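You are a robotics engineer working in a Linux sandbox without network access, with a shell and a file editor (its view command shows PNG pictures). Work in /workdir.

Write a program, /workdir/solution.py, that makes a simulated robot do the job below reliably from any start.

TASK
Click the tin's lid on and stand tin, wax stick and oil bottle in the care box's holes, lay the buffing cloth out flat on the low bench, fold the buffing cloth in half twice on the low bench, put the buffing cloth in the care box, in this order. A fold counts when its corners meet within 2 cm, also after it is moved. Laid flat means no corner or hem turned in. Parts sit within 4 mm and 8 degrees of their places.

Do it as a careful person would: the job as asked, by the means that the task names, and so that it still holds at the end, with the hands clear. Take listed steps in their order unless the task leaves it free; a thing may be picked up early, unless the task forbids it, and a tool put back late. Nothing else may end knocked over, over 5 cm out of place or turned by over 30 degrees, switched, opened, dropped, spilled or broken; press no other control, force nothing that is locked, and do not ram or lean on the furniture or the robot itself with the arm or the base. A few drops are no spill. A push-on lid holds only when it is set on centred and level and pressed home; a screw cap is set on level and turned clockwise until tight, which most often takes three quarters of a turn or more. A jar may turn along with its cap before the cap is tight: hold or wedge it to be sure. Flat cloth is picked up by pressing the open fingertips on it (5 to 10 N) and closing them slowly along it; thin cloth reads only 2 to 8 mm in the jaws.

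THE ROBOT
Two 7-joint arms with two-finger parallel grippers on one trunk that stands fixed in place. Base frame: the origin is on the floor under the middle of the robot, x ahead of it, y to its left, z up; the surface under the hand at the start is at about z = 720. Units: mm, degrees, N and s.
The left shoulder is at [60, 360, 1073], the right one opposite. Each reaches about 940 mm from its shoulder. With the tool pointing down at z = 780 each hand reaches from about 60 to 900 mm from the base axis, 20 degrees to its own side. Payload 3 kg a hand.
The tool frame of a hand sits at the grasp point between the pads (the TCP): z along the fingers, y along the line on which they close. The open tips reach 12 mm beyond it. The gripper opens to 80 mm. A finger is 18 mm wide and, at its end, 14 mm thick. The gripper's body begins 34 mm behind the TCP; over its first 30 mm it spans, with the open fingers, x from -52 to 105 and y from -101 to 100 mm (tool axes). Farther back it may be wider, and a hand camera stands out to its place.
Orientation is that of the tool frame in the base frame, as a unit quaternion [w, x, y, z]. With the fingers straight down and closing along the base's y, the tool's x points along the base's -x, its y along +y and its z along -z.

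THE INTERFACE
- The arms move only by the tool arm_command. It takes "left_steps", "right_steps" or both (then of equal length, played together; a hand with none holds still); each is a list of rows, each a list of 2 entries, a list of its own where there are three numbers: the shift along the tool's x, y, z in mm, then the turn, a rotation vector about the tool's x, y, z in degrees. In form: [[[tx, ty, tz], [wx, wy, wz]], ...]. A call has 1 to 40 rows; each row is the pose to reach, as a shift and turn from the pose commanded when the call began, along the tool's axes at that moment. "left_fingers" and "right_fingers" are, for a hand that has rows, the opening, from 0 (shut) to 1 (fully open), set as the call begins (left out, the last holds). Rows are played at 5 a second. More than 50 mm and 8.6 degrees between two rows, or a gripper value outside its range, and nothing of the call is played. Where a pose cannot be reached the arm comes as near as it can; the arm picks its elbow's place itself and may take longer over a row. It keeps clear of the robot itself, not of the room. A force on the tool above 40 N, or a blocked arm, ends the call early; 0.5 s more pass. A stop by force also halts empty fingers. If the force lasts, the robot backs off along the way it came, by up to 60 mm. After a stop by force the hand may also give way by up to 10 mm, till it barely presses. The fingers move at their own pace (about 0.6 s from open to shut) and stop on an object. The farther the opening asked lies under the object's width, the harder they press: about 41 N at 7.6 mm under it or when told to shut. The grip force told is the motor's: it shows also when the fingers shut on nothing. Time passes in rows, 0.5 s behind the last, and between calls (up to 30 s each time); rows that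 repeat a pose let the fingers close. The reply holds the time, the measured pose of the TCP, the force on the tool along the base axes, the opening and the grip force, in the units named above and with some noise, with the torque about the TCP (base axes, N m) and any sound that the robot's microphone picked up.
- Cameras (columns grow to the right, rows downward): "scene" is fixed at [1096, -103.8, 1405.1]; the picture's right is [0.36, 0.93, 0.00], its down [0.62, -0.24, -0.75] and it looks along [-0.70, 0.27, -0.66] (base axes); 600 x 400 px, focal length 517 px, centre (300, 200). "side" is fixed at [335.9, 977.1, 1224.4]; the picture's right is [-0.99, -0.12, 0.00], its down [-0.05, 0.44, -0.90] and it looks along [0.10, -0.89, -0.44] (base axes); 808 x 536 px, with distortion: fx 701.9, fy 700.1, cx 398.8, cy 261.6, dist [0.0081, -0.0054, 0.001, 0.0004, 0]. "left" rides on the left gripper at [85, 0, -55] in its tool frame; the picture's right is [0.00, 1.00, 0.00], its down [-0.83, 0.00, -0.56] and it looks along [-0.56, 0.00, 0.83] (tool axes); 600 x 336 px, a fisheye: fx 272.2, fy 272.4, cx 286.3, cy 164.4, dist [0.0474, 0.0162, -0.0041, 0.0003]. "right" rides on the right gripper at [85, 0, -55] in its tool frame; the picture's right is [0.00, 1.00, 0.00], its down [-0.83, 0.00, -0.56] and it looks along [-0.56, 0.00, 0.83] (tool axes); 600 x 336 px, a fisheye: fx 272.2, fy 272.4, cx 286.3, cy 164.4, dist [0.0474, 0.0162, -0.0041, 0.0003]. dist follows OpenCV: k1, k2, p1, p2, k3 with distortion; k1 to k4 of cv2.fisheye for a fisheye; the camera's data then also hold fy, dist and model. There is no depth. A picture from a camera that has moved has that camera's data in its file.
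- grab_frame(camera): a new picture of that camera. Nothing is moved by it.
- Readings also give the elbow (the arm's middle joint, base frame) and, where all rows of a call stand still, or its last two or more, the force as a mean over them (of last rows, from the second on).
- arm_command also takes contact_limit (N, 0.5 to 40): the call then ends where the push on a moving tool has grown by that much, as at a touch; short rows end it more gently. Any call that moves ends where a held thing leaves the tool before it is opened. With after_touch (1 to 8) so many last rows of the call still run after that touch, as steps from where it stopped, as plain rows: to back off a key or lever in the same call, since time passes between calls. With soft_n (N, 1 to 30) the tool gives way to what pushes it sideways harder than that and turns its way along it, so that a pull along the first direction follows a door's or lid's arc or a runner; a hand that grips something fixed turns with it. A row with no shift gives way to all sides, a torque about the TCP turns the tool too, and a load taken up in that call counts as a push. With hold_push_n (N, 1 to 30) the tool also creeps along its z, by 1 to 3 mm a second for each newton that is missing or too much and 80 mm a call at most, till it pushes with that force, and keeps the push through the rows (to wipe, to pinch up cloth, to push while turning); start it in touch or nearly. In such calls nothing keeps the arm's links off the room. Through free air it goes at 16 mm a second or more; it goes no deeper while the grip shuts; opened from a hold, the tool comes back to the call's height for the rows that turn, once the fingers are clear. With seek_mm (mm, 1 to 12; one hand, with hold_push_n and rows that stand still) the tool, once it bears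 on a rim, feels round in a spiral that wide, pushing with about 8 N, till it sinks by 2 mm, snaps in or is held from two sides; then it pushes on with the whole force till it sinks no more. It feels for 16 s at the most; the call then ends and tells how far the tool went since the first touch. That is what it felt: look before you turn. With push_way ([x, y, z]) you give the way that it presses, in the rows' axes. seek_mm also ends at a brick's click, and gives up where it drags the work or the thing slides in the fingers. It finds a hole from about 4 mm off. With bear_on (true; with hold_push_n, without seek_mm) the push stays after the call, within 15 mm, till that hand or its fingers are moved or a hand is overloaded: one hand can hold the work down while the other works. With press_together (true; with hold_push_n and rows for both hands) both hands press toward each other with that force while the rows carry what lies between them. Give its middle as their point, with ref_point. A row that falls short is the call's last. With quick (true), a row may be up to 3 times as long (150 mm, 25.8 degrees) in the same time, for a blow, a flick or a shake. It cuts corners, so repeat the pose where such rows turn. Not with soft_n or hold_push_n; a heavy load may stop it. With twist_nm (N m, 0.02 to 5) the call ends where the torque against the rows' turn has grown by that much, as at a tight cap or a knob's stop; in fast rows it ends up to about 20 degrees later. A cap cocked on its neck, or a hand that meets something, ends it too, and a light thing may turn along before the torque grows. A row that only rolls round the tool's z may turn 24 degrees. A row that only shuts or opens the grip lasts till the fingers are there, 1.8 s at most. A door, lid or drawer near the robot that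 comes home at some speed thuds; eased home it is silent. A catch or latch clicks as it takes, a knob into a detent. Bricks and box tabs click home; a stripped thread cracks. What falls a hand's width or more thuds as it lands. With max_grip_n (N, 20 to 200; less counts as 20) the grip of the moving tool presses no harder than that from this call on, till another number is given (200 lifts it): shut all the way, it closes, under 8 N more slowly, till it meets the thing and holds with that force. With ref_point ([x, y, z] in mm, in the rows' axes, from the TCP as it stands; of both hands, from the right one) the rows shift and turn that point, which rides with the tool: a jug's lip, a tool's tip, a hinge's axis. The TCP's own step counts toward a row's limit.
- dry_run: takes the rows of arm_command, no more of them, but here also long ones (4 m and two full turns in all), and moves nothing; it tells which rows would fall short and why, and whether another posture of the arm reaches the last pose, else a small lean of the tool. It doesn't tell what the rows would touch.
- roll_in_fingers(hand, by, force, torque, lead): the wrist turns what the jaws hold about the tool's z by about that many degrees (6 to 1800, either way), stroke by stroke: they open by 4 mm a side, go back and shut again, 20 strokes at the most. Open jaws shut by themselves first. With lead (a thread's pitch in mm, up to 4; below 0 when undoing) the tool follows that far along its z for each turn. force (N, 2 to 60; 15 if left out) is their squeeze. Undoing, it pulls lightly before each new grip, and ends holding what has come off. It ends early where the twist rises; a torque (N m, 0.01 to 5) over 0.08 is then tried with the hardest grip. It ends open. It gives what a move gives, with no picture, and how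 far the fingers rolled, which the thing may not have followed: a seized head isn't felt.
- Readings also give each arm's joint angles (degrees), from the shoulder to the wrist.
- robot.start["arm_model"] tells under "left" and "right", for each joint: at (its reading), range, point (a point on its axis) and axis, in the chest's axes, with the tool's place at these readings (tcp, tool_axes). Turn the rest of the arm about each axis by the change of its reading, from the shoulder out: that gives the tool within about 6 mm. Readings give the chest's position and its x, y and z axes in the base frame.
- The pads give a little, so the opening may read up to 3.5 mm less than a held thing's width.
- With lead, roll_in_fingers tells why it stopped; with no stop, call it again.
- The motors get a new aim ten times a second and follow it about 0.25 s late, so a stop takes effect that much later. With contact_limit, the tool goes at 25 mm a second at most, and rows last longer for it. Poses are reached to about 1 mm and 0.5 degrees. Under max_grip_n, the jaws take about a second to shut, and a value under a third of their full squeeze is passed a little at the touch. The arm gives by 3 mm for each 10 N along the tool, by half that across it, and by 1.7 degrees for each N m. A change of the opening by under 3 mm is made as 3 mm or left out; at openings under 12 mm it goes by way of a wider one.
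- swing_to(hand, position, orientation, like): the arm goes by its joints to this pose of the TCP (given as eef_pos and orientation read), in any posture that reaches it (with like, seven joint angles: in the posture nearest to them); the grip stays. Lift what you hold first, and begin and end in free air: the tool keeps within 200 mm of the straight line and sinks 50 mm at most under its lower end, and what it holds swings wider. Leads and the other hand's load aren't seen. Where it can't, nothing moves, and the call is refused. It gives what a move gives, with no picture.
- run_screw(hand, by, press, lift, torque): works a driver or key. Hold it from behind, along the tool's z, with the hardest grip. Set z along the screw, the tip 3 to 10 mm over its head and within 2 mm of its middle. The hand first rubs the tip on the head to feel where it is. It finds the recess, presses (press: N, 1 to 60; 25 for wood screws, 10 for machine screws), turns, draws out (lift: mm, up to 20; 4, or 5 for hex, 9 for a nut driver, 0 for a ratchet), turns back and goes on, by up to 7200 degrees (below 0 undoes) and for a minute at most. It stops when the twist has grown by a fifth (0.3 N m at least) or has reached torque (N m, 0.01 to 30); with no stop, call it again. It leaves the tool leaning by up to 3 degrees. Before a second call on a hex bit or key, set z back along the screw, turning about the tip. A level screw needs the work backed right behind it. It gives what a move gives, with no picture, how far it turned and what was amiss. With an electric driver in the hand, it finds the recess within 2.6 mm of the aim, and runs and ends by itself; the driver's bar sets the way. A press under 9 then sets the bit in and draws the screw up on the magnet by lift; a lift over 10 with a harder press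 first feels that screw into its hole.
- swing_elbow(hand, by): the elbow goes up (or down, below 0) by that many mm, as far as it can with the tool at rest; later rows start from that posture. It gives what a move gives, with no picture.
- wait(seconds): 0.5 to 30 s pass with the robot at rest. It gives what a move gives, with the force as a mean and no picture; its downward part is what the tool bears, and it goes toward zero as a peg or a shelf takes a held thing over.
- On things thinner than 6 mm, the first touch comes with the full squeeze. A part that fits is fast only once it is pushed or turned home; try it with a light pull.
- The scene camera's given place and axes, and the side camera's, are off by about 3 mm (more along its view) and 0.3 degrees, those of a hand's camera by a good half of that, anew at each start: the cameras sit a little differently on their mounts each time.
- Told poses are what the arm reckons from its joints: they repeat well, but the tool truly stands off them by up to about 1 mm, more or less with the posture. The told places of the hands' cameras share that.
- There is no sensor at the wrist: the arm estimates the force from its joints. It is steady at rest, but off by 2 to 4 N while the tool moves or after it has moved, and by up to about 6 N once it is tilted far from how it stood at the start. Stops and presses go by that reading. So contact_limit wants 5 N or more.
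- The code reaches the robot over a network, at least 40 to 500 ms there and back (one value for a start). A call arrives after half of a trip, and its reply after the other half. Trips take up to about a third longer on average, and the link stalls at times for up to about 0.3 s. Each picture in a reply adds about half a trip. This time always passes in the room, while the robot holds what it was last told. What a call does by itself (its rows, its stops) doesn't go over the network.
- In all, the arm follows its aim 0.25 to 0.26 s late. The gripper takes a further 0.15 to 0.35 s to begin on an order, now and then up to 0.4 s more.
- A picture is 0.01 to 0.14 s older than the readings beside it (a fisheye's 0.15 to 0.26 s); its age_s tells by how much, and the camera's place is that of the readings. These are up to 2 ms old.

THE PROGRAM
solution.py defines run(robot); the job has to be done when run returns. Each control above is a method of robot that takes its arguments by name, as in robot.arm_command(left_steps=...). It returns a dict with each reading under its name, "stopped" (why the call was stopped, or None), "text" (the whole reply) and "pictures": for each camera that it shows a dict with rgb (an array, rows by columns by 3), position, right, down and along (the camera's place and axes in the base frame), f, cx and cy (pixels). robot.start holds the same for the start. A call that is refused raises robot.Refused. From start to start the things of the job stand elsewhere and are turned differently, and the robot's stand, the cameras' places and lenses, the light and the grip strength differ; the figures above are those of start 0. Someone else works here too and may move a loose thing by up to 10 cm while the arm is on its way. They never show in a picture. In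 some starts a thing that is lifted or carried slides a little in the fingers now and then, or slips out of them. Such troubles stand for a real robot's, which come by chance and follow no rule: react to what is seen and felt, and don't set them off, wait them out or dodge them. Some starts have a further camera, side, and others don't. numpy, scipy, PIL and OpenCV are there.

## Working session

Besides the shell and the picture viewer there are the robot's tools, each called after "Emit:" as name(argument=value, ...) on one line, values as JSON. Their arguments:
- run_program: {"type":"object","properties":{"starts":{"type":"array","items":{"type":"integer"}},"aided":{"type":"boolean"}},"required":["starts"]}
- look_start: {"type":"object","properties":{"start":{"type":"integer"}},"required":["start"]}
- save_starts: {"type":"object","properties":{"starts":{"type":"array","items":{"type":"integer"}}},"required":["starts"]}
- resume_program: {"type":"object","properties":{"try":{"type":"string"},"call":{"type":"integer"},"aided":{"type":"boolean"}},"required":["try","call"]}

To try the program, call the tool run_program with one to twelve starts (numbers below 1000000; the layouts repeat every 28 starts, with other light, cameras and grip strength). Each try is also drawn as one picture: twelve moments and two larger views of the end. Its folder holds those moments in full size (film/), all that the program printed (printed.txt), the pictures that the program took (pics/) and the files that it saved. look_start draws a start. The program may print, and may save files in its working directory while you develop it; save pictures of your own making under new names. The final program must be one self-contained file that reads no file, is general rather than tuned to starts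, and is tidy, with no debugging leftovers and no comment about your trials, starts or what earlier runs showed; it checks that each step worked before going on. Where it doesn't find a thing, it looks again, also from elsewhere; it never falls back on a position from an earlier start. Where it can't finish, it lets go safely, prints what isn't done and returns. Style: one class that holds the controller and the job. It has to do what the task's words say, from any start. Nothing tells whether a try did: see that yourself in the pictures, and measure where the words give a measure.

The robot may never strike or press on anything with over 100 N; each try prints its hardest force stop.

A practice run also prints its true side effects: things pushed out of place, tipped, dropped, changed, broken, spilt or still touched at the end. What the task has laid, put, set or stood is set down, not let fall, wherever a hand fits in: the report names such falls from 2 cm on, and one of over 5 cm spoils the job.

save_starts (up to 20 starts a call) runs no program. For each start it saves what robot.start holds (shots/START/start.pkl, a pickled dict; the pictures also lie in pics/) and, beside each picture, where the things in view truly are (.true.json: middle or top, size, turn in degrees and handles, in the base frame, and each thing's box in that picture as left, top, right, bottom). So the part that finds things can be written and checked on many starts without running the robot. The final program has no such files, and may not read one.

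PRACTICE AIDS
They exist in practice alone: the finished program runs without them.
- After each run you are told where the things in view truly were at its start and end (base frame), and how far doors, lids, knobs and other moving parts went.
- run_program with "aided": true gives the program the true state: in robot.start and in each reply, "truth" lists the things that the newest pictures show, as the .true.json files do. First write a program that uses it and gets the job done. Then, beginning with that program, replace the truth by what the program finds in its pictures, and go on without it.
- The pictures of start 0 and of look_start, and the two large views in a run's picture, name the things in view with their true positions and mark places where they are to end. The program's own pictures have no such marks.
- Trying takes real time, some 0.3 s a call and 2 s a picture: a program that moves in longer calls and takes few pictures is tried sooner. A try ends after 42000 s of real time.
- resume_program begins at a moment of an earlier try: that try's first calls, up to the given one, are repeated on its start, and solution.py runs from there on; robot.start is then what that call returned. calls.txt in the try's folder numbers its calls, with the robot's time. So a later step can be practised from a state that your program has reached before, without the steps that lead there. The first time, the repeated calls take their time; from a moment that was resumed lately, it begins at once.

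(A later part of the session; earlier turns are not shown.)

View /workdir/dev/m.png

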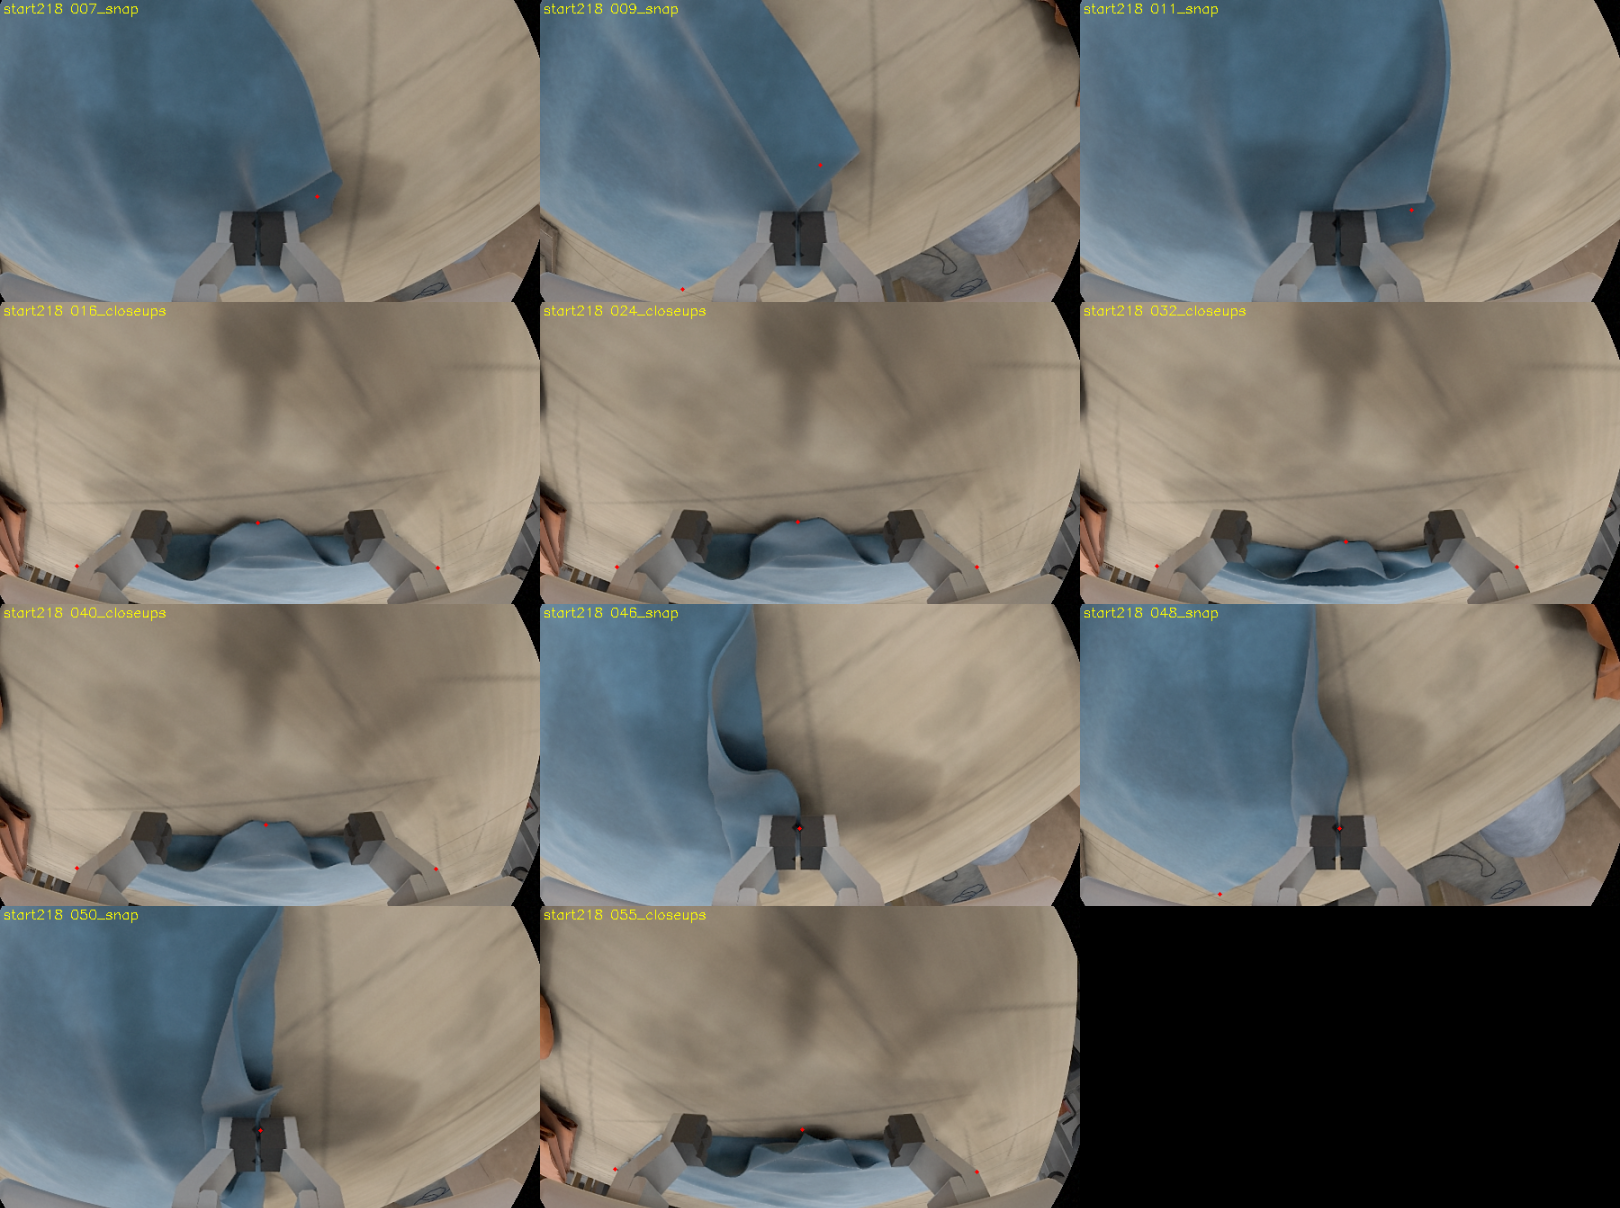

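```bash
cd /workdir; wc -l src/*.py dev/x1.py dev/c6.py
```

```text
    54 src/a_head.py
     4 src/b_colours.py
    56 src/c_geom.py
    54 src/c_geom2.py
   249 src/d_see.py
    80 src/e_sheet.py
   173 src/f_ctl.py
   340 src/g_rigid.py
   504 src/h_cloth.py
    33 src/i_job.py
    51 src/z_dev.py
   435 dev/x1.py
    47 dev/c6.py
  2080 total
```

```bash
cd /workdir; cat src/h_cloth.py
```

```text
    # ---------------------------------------------------------------- handling the cloth

    def free_edge(self):
        """The y from which on the cloth lies well clear of the board."""
        return max(self.in_box(x, 270, 0)[1] for x in (-135, 135)) + 22

    def see_cloth(self):
        """The outline of the cloth, from high above it."""
        self.unwind('left')
        pictures = []
        for x, y in ((70, 410), (0, 50), (230, 200), (150, 650)):
            pictures.append(self.overlook(self.bench + (x, y, 0), 470))
            try:
                middle = cloth_outline(pictures, self.bench + (130, 350, 0), 600, 3).mean(0)
                break
            except RuntimeError:
                self.park('right')
        else:
            raise RuntimeError('the cloth was not found')
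        if middle[1] < self.bench[1] + 330:
            self.park('right')
        middle[2] = terrain(self.box, middle) + 2
        pictures.append(self.overlook(middle - (0, 85, 0), 470))
        return cloth_outline(pictures, middle, 420, 1, middle[2])

    def holds_cloth(self, hand):
        return 1 < self.opening(hand) < 25

    @staticmethod
    def reaching(hand, point, side):
        """A hand at a point with its camera to one side, leaning no more than its reach asks.
        Low down it leans only so that both fingertips stay level."""
        toward = azimuth(point[:2] - SHOULDER[hand]) + (180 if extension(hand, (point, tool(side))) < 400 else 0)
        level = toward + wrap(side - toward, 180)
        toward = level + wrap(toward - level) * np.clip((point[2] - 765) / 60, 0, 1)
        for lean in range(0, 25 if point[2] < 765 else 80, 2):
            pose = point, tool(side, lean, toward)
            if (228 if point[2] < RIM else 255) < extension(hand, pose) < 703:
                break
        return pose

    def line(self, right, span, along=90):
        """Both hands with the cloth between them, the left one so far from the right toward an azimuth."""
        return {'right': self.reaching('right', right, along + 180),
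                'left': self.reaching('left', right + span * heading(along), along)}

    def lifted(self, hands, by):
        return {hand: raised(self.aim[hand], by) for hand in hands}

    def press_on(self, poses, width):
        """Sets the fingertips on the cloth, and presses lightly."""
        self.move({hand: raised(pose, 42) for hand, pose in poses.items()},
                  {hand: raised(pose, 2) for hand, pose in poses.items()}, step=30, fingers=dict.fromkeys(poses, width))
        self.stay(poses, 6, hold_push_n=8)

    def pinch(self, poses, width):
        """Presses the open fingertips on the cloth, shuts them and lifts them a little."""
        self.press_on(poses, width)
        if self.stay(poses, 2, 0, hold_push_n=8):
            self.stay(poses, 2, 0, hold_push_n=8)
        self.move(self.lifted(poses, 18), step=9, fingers=dict.fromkeys(poses, 0))
        log('    pinched', width, [self.opening(hand) for hand in poses])  #D

    def let_go(self, hands, width, press=False):
        """Opens the fingers and lifts them off. If they press meanwhile, they spread the pleat that they held."""
        if press:
            self.stay(hands, 4, hold_push_n=6)
        try:
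            self.stay(hands, 2, width)
        except RuntimeError:
            self.move(self.lifted(hands, 8))
            self.stay(hands, 2, width)
        self.move(self.lifted(hands, 70), step=20)

    def hem_pose(self, hand, hem, along, inset, z):
        """A hand's pose so far along a hem and inside it. The hem is given by the way into the cloth across it,
        the way along it, and one end or both: from that end, or from the middle."""
        inward, onward, ends = hem
        point = np.mean(ends, 0) + along * onward + inset * inward
        point[1] = max(point[1], self.free_edge() - 8)
        return self.reaching(hand, at(point, z), azimuth(-inward))

    def look_at_hems(self, hems):
        """Hovers over the hems, and corrects their ends."""
        self.move({hand: raised(self.hem_pose(hand, hem, 25 * (len(hem[2]) == 1), INSET + 6, BENCH), 108)
                   for hand, hem in hems.items()}, rest=2, fingers=dict.fromkeys(hems, 60))
        self.raise_elbows()
        for hand, (inward, onward, ends) in hems.items():
            picture = self.picture(hand)
            for k, end in enumerate(ends):
                ends[k] = corner(cloth_outline([picture], end, 75, 1), azimuth((2 * k - 1) * onward - inward)).point
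                if np.linalg.norm(ends[k] - end) > 45:
                    raise RuntimeError('the cloth is no longer in its place')

    def take_hems(self, hems, along=PLEAT / 2 + 8):
        """Pinches hems, closing along them."""
        for deeper in (0, 4, 8):
            self.look_at_hems(hems)
            self.pinch({hand: self.hem_pose(hand, hem, along, INSET + deeper, BENCH + 14)
                        for hand, hem in hems.items()}, PLEAT)
            hems = {hand: hem for hand, hem in hems.items() if not self.holds_cloth(hand)}
            if not hems:
                return
            self.let_go(hems, PLEAT)
        raise RuntimeError('the cloth cannot be pinched')

    @staticmethod
    def side_hems(corners):
        across = unit(corners[1] - corners[0] + (corners[2] - corners[3] if len(corners) > 2 else 0))
        onward = np.cross(across, UP)
        return {'right': (across, onward, list(corners[::3])), 'left': (-across, onward, list(corners[1:3]))}

    def take_sides(self, corners, *how):
        """Both hands pinch the cloth's sides: next to the near corners, or in the middle if all four are given.
        Tells how far apart they hold it, and toward which azimuth."""
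        self.take_hems(self.side_hems(corners), *how)
        tips = {hand: position + 6 * axes[:, 2] for hand, (position, axes) in self.aim.items()}
        return np.linalg.norm(tips['left'] - tips['right']), azimuth(tips['left'] - tips['right'])

    def lay(self, end, way, path, span, along=90, first=()):
        """Lets the hanging cloth down so that it trails flat behind the hands, which go toward an azimuth
        till the right one is at the given end."""
        legs = []
        for above, before in path:
            point = end + above * UP - before * heading(way)
            inward = heading(way) * np.sign((SHOULDER['right'] - point[:2]) @ heading(way)[:2])
            reach = np.interp(point[2], (760, 850, 950), (835, 885, 912))
            back = next((d for d in range(0, 400, 3)
                         if np.linalg.norm((point + d * inward)[:2] - SHOULDER['right']) < reach), 0)
            legs.append(self.line(point + back * inward, span, along))
        self.raise_elbows(['left'])
        self.move(*first, legs[0], step=35, rest=2)
        if not all(self.holds_cloth(hand) for hand in SHOULDER):
            raise RuntimeError('the cloth has slipped out')
        self.raise_elbows()
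        self.move(*legs[1:], step=25)

    def farthest(self, reach):
        """The right hand's greatest x along the free edge."""
        return SHOULDER['right'][0] + np.sqrt(max(reach ** 2 - (self.free_edge() + INSET - SHOULDER['right'][1]) ** 2, 0))

    def withdraw_right(self):
        position, axes = self.aim['right']
        apart = self.reaching('right', at(position - (0, 40, 0), max(position[2], 900)), azimuth(axes[:, 0]))
        away = at((430, min(self.bench[1] - 20, position[1])), 1020)
        left, turned = self.aim['left']
        aside = max(300 - np.linalg.norm((left - position)[:2]), 0) * unit(at(left - position, 0))
        lifted = {'right': self.reaching('right', at(position, max(position[2], 890)), azimuth(axes[:, 0])),
                  'left': self.reaching('left', at(left + aside, max(left[2], 890)), azimuth(turned[:, 0]))}
        self.move(lifted, {'right': apart}, {'right': (away, tool(260))})
        self.unwind('right')

    def trail_cloth(self, hand):
        """Lays the cloth down trailing from one hand, so that its lowest corner comes to lie far out."""
        other = 'left' if hand == 'right' else 'right'
        position = self.aim[hand][0]
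        self.move({hand: self.reaching(hand, at(position, max(position[2], 980)), azimuth(self.aim[hand][1][:, 0])),
                   other: self.aim[other]}, fingers={other: 80})
        self.raise_elbows()
        if hand == 'right':
            self.move({'left': (at(SHOULDER['left'] + (400, 330), 1150), tool(120))})
        else:
            self.withdraw_right()
        y = self.free_edge() + (40 if hand == 'right' else 170)
        near, far = self.near_end(400)[0], self.farthest(880) - 30
        self.move(*({hand: self.reaching(hand, at((x, y), z), 270 if hand == 'right' else 90)}
                    for x, z in ((far - 60, 1170), (far, 1080), (near + 60, 920), (near, BENCH + 40))), step=35)
        self.let_go([hand], 60)

    def drop_cloth(self):
        """After a step with the cloth has failed: lays down what is held of it, and frees the hands.
        Tells whether it was laid down trailing."""
        trailed = False
        try:
            self.stay(SHOULDER, 2)
            hand = next((hand for hand in ('right', 'left') if self.holds_cloth(hand)), None)
            if hand and max(position[2] for position, _ in self.aim.values()) > RIM + 20:
                self.trail_cloth(hand)
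                trailed = True
            elif min(position[2] for position, _ in self.aim.values()) < RIM + 20:
                self.let_go(list(SHOULDER), 24)
            self.withdraw_right()
        except RuntimeError as error:
            log('ERROR (drop)', error)  #D
            self.free_hands()
        return trailed

    def free_hands(self):
        """Lowers what is held, lets go and parks both arms, whatever has gone wrong."""
        for hand in SHOULDER:
            if self.holds_cloth(hand) and self.aim[hand][0][2] > RIM + 20:
                self.attempt(self.move, {hand: (at(self.aim[hand][0], RIM), self.aim[hand][1])}, contact_limit=8)
            self.attempt(self.stay, [hand], 2, 60)
        for hand in ('right', 'left') * 2:
            self.attempt(self.park, hand)

    # ---------------------------------------------------------------- laying the cloth flat

    def hang_up(self, outline, handle):
        """The left hand takes the cloth by its edge, as near to a point as it can, and holds it up."""
        poses = []
        if outline[:, 1].min() < self.bench[1] + 200:
            self.park('right')
        for end in sorted(outline[::12], key=lambda point: np.linalg.norm((point - handle)[:2])):
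            near = outline[np.linalg.norm(outline - end, axis=1) < 25]
            inward = np.cross(at(np.linalg.svd(near[:, :2] - near[:, :2].mean(0))[2][0], 0), UP)
            if cv2.pointPolygonTest(outline[:, :2].astype(np.float32), (end + 10 * inward)[:2].tolist(), False) < 0:
                inward = -inward
            point = at(end + 18 * inward, terrain(self.box, end + 18 * inward) + 15)
            x, y, _ = point - self.bench
            if x > -160 and y < 690 and 330 < np.linalg.norm(point[:2] - SHOULDER['left']) < 770:
                poses.append((point, tool(120 + wrap(azimuth(inward) - 120, 180))))
        pose = next(filter(None, (self.choose('left', None, poses[k:k + 4], 50, poses[k][0][2] - 15)
                                  for k in range(0, len(poses), 4))), None)
        if pose is None:
            raise RuntimeError('the left hand cannot get at the cloth')
        log('    handle', handle[:2].round(), 'taken', pose[0][:2].round())  #D
        self.move({'left': (at(pose[0], 900), pose[1])})
        self.pinch({'left': pose}, PLEAT)
        if not self.holds_cloth('left'):
            raise RuntimeError('the cloth was missed')
        top = at((480, 350), 1400)
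        self.move({'left': raised(self.aim['left'], 150)},
                  {'left': (top, tool(90)), 'right': self.facing(at(top, 1080), 370)}, rest=2, fingers={'right': 80})
        self.raise_elbows(['left'])

    @staticmethod
    def facing(point, distance):
        """The pose from which the right camera looks level at a point, toward the left."""
        axes = tool(275, 56, 95)
        return point - axes @ (distance * CAMERA_ALONG + CAMERA_AT), axes

    def catch_lowest_corner(self):
        """The right hand takes the lowest tip of the hanging cloth, which is a corner; tells how low it hung."""
        top, picture = self.aim['left'][0], self.picture('right')
        sight = lowest_sight(picture)
        tip = picture['position'] + sight * np.linalg.norm((top - picture['position'])[:2]) / np.linalg.norm(sight[:2])
        lift = np.clip(985 - tip[2], -120, 60)
        tip = tip + lift * UP
        self.move({'left': raised(self.aim['left'], lift), 'right': self.facing(tip, 250)}, rest=2)
        for _ in range(3):
            pictures = [self.look('right', self.facing(tip + (x, 0, 0), 250)) for x in (0, -90, 90)]
            origins, sights = np.array([p['position'] for p in pictures]), np.array([lowest_sight(p) for p in pictures])
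            tip, miss = meeting(origins, sights)
            tip[2] = (origins + sights * np.einsum('ij,ij->i', tip - origins, sights)[:, None])[:, 2].min()
            log('    tip', tip.round(), 'miss %.1f' % miss, dev_tip(tip))  #D
            if np.linalg.norm((tip - top)[:2]) > 160 or tip[2] < 900:
                break
            grip, axes = tip + 13 * UP + 3 * heading(90), tool(270, 90, 90)
            self.move({'right': (grip - 110 * heading(90), axes)}, {'right': (grip, axes)}, step=30)
            self.stay(['right'], 3, 0)
            if self.holds_cloth('right'):
                return np.linalg.norm(self.aim['left'][0] - grip)
            self.move({'right': (grip - 130 * heading(90), axes)}, fingers={'right': 80})
        raise RuntimeError('the lowest corner of the cloth was not caught')

    def near_end(self, hang):
        """Where the right hand ends when it lays cloth toward the robot: as far out as its reach allows."""
        x = np.clip(self.farthest(912) - hang - 45, self.bench[0] - 135, 480)
        return np.array([x, self.free_edge() + INSET, BENCH + 17])

    def take_next_corner(self, length):
        """Lays the cloth down between both hands, so that a second corner points outward, and takes that."""
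        span = length - 15
        along = 90 - np.degrees(np.arccos(min(375 / span, 1)))
        self.lay(self.near_end(330) + 25 * UP, 180, taut(300, 370), span, along)
        self.let_go(['left'], 80)
        held = at(self.aim['right'][0], BENCH + 2)
        middle = held + 200 * heading(along) + 200 * heading(along - 90)
        outline = cloth_outline([self.look('left', self.viewpoint(middle, 420, 90, 20))], middle, 300, 2)
        apex = corner(outline, along - 110)
        log('    apex', apex.point.round(), 'from held %.0f' % np.linalg.norm(held - apex.point), 'length %.0f' % length)  #D
        if not (190 if apex.clean else 220) < np.linalg.norm(held - apex.point) < 390:
            raise RuntimeError('no neighbouring corner came out')
        hem = unit(held - apex.point)
        self.take_hems({'left': (hem, np.cross(hem, UP), [apex.point])})

    def lay_outward(self):
        """Stretches the held hem and lets the cloth down away from the robot, so that its free corners lie near.
        The far part is left folded back widely, because a wide flap falls open again and a narrow one does not."""
        y = self.free_edge() + INSET + 6
        span = np.clip(np.linalg.norm(self.aim['left'][0] - self.aim['right'][0]) - 15, 240, 285)
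        self.move(self.lifted(SHOULDER, 50), self.line(at((460, y), 850), span), step=35)
        self.raise_elbows(['left'])
        self.move(self.line(at((460, y), BENCH + 362), span), step=35, rest=1)
        self.move({'left': (self.aim['left'][0] + (0, 340 - span, 0), self.aim['left'][1])}, step=5, contact_limit=5)
        span = self.aim['left'][0][1] - self.aim['right'][0][1] - 10
        log('    span %.0f' % span)  #D
        self.lay(np.array([np.clip(self.farthest(835), self.bench[0] + 110, 695), y, BENCH + 37]), 0, SWEEP, span)
        self.let_go(list(SHOULDER), 60)

    def lay_inward(self):
        """Lets the cloth down toward the robot, so that it lies flat but for the held hem."""
        hang, span = CLOTH - PLEAT - 8, CLOTH - 2 * INSET + 2
        self.lay(self.near_end(hang), 180, taut(hang, hang + 45), span, first=[self.lifted(SHOULDER, 90)])
        self.let_go(list(SHOULDER), PLEAT, press=True)

    def smooth(self, corners):
        """Presses on the near corners and draws them out, which pulls the ridges out of the cloth."""
        hems = self.side_hems(corners[:2])
        self.look_at_hems(hems)
        poses = {hand: self.hem_pose(hand, hem, 14, 13, BENCH + 14) for hand, hem in hems.items()}
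        point = poses['left'][0]
        if np.linalg.norm(point[:2] - SHOULDER['left']) < 490:
            poses['left'] = point + UP, tool(90, 10, azimuth(SHOULDER['left'] - point[:2]))
        self.stay(SHOULDER, 2, 0)
        self.press_on(poses, 0)
        room = min(self.aim[hand][0][0] for hand in SHOULDER) - self.bench[0] + 180
        pull = np.clip(CLOTH + 8 - sides(corners)[1::2].min(), 0, max(room, 10))
        out = (CLOTH - np.linalg.norm(hems['left'][2][0] - hems['right'][2][0])) / 2 + 4
        log('    smooth pull %.0f out %.0f' % (pull, out))  #D
        self.move({hand: (self.aim[hand][0] - pull * onward - out * inward, self.aim[hand][1])
                   for hand, (inward, onward, _) in hems.items()}, step=6, rest=1, hold_push_n=6)
        self.move(self.lifted(SHOULDER, 15), step=15)
        self.let_go(list(SHOULDER), 30)

    def flatten(self, trailed):
        """Lays the cloth flat, and gives its corners. Each round improves on the last, or begins anew by hanging it up."""
        done = []
        while self.reading['clock'] < PATIENCE:
            outline = self.see_cloth()
            corners, stray = quad(outline)
            shortest, share = sides(corners).min(), area(outline) / CLOTH ** 2
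            log('  sheet area %.2f' % share, sides(corners).round(), 'stray %.0f' % stray, done[-1:], dev_cloth())  #D
            smoothed = done[-2:].count('smooth')
            if shortest > (343 if smoothed < 2 else 337) and stray < 8:
                return corners
            DEV.enough()  #D
            right, left = corner(outline, 225), corner(outline, 135)
            near = left.point - right.point
            width = np.linalg.norm(near) * (share > 0.5 and abs(azimuth(near) - 90) < 25)
            try:
                if shortest > 290 and stray < 25 and smoothed < 2 and done[-1:] != ['out']:
                    done.append('smooth')
                    self.smooth(corners)
                elif done[-1:] == ['out'] and right.clean and left.clean and 334 < width < 364:
                    self.take_sides([right.point, left.point])
                    done.append('in')
                    self.lay_inward()
                elif 235 < width < 375 and done.count('out') < 3 + done.count('in') // 2:
                    self.take_sides([right.point, left.point])
                    done.append('out')
                    self.lay_outward()
                else:
                    if share < 0.35 and shortest > 140 and stray < 22:
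                        handle = corners[2] + 110 * unit(corners[3] - corners[2])
                    elif trailed:
                        handle = corner(outline, 0).point - (100, 0, 0)
                    elif done:
                        handle = left.point - 140 * unit(near) if left.clean else right.point + 140 * unit(near)
                    else:
                        handle = outline.mean(0)
                    done, trailed = [], False
                    self.hang_up(outline, handle)
                    self.take_next_corner(self.catch_lowest_corner())
                    self.lay_outward()
                    done = ['out']
                self.withdraw_right()
            except RuntimeError as error:
                log('ERROR', error)  #D
                trailed = self.drop_cloth()
                done = [] if trailed else done + ['out'] * (done[-1:] == ['out'])
        raise RuntimeError('the cloth does not come to lie flat')

    # ---------------------------------------------------------------- folding the cloth and putting it in

    def tip_over(self, way):
        """Opens the fingers on the standing crease, and sweeps it over toward an azimuth."""
        self.stay(SHOULDER, 2, 24)
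        self.move(*({hand: (position + far * heading(way) + high * UP, axes) for hand, (position, axes) in self.aim.items()}
                    for far, high in ((10, 10), (32, 12))), step=8)
        self.move(self.lifted(SHOULDER, 60), step=20)

    def press_crease(self, way, ground):
        """Lets go of the standing crease, strokes it over toward an azimuth and presses it flat, which evens the plies."""
        held = dict(self.aim)

        def poses(far, high):
            return {hand: (at(position + far * heading(way), ground + 12 + high), axes) for hand, (position, axes) in held.items()}
        self.stay(SHOULDER, 2, 22)
        self.move(poses(0, 48), step=15)
        self.move(poses(-26, 48), rest=1, fingers=dict.fromkeys(SHOULDER, 0))
        self.move(poses(-26, 22), poses(4, 18), poses(13, 8), step=9)
        self.stay(SHOULDER, 4, hold_push_n=5)
        self.move(poses(13, 80), step=20)

    def leave(self, way, how, ground=BENCH):  #D
        if how == 'sweep': self.tip_over(way)  #D
        elif how == 'flat': self.press_crease(way, ground)  #D
        else: self.let_go(list(SHOULDER), 22)  #D

    def see_folded(self, middle, length):
        """The corners of the folded cloth, which has to be of the given length and half its own width."""
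        picture = self.overlook(middle - (0, 30, 0), 240 + length / 2)
        corners, stray = quad(cloth_outline([picture], middle, 320, 1, middle[2]))
        log('  == folded', length, sides(corners).round(), 'stray %.0f' % stray, dev_cloth() if length > 200 else dev_rel())  #D
        if abs(sides(corners) - (CLOTH / 2, length) * 2).max() > 28 or stray > 25:
            raise RuntimeError('the cloth is not folded evenly')
        return corners

    def see_quartered(self, middle, own=2):
        """The corners of the cloth folded in four; at one of them its own corners have to meet."""
        corners = self.see_folded(middle, CLOTH / 2)
        outline = cloth_outline([self.overlook(corners[own], 200)], corners[own], 70, 0.5, middle[2])
        spread = corner_spread(outline, azimuth(corners[own] - corners[own - 2]))
        log('  == spread %.1f' % spread)  #D
        if spread > DEV.spread:
            raise RuntimeError('the corners of the cloth do not meet')
        return corners

    def fold_once(self, corners):
        """Lifts the flat cloth by its middle line, and lays it down doubled, lengthwise away from the robot."""
        span, along = CLOTH - 2 * INSET + 2, self.take_sides(corners, -1.5)[1]
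        middle = (self.aim['left'][0] + self.aim['right'][0]) / 2
        first = [self.line(at(middle - span / 2 * heading(a), z), span, a)
                 for a, z in ((along, 830), (along, 935), (60, 935), (30, 935))]
        end = np.array([360, self.free_edge() + 26, BENCH + 21])
        self.lay(end, 270, taut(155, 200) if DEV.path1 == 'taut' else STEEP * (1, 1.1), span, 0, first)
        self.leave(270, DEV.leave1)
        self.withdraw_right()
        return self.see_folded(at(end + (span / 2, 68, 0), BENCH + 3), CLOTH)

    @staticmethod
    def leading(tips, way, pitch):
        """The left hand with its fingertips at a point, closing along a way and leaning toward it."""
        axes = tool(45 + wrap(azimuth(way) + 45, 180), pitch, azimuth(-way))
        return {'left': (tips - 12 * axes[:, 2], axes)}

    def take_edge(self, end, inward, hold, plies):
        """The left hand takes the folded cloth by an edge, so far from the end that lies on its camera's side: one finger
        stands on the cloth, the other beside it turns all plies up. Gives the place."""
        along, width = -self.leading(end, inward, 0)['left'][1][:, 0], DEV.width[plies]
        ground = terrain(self.box, end + hold * along + 40 * inward)
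        for _ in range(3):
            self.move(self.leading(at(end + 65 * along + 8 * inward, ground + 135), inward, 0), rest=2, fingers={'left': 70})
            self.raise_elbows(['left'])
            outline = cloth_outline([self.picture('left')], end + 60 * along, 120, 1, ground + 1.5 * plies)
            end, expected = corner(outline, azimuth(-inward - along)).point, end
            beside, inside = ((outline - end) @ np.array([along, inward]).T).T
            edge = inside[(abs(beside - hold) < 14) & (inside < 25)]
            if np.linalg.norm(end - expected) > 45 or len(edge) == 0:
                raise RuntimeError('the cloth is no longer in its place')
            point = at(end + hold * along + (edge.min() - 4 + width / 2) * inward, ground + 2 * plies)
            log('    end', end.round(), 'edge %.1f' % edge.min(), dev_abs())  #D
            DEV.pinch(self, self.leading(point, inward, -DEV.roll[plies]), width, plies)
            self.move(self.leading(point + 50 * inward + 50 * UP, inward, DEV.pitch if plies == 2 else 0), step=20, rest=1)
            self.picture('left'); log('  == grip', plies, self.opening('left'), dev_rel())  #D
            if self.holds_cloth('left'):
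                return point
            self.let_go(['left'], 60)
        raise RuntimeError('the cloth cannot be pinched')

    def lay_edge(self, end, way, path):
        """The left hand lets the held edge down along a path, leaning so that its corners droop ahead, and lets go."""
        self.move(*(self.leading(end + above * UP - before * way, way, DEV.down) for above, before in path), step=20, rest=1)
        if not self.holds_cloth('left'):
            raise RuntimeError('the cloth has slipped out')
        self.picture('left'); log('  == over', dev_rel())  #D
        self.let_go(['left'], 36)

    def fold_again(self, corners):
        """Carries the near end of the halved cloth over, and lays it on the far one."""
        way = unit(corners[2] - corners[1] + corners[3] - corners[0])
        far = corner(cloth_outline([self.overlook(corners[2], 200)], corners[2], 90, 0.5), azimuth(way) + 45).point
        log('    far', far.round(), corners[2].round(), dev_abs())  #D
        start = self.take_edge(corners[1], way, DEV.hold, 2)
        self.move(self.leading(start + 160 * way + 155 * UP, way, DEV.apex), step=20)
        self.picture('left'); log('  == apex', dev_rel(), dev_abs())  #D
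        end = at(far - DEV.short * way + (DEV.hold - 4) * np.cross(way, UP), BENCH + 14)
        self.lay_edge(end, way, OVER)
        return self.see_quartered(at(end - 78 * way + (DEV.hold - 87) * np.cross(UP, way), BENCH + 4))

    def put_in_box(self, corners):
        """Takes the folded cloth by its first crease, and draws it in over the near wall of the box, which keeps it flat."""
        if not DEV.again:  #D
            self.find_box()
        self.swing('right', (at(SHOULDER['right'] + (300, -330), 1100), tool(180)))
        self.unwind('left')
        inward = unit(corners[1] - corners[0] + corners[2] - corners[3])
        self.move({'left': (at(corners[3], 900), tool(30))})
        start = self.take_edge(corners[3], inward, CLOTH / 4, 4) + 130 * inward
        way, end = self.box.axes[:, 0], self.in_box(DEV.xe, -40, FLOOR + 14)
        self.move(self.leading(start + 170 * UP, inward, 0), self.leading(at(start, 1020), inward, 0),
                  self.leading(at(end - DEV.path[0][1] * way, 1020), way, 0), step=35, rest=2)
        self.raise_elbows(['left'])
        self.picture('left'); log('  == hanging', dev_rel())  #D
        self.lay_edge(end, way, DEV.path)
        return self.see_quartered(self.in_box(0, -40, FLOOR + 4), 1)

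    def pack_cloth(self):
        """Lays the cloth flat, folds it twice and puts it in; begins anew if one of these did not come out right."""
        trailed = False
        while True:
            try:
                corners = self.flatten(trailed)
                log('  == flat'); DEV.vary()  #D
                return self.put_in_box(self.fold_again(self.fold_once(corners)))
            except RuntimeError as error:
                log('ERROR', error)  #D
                DEV.enough()  #D
                trailed = self.drop_cloth()
                if self.reading['clock'] > PATIENCE:
                    raise
```

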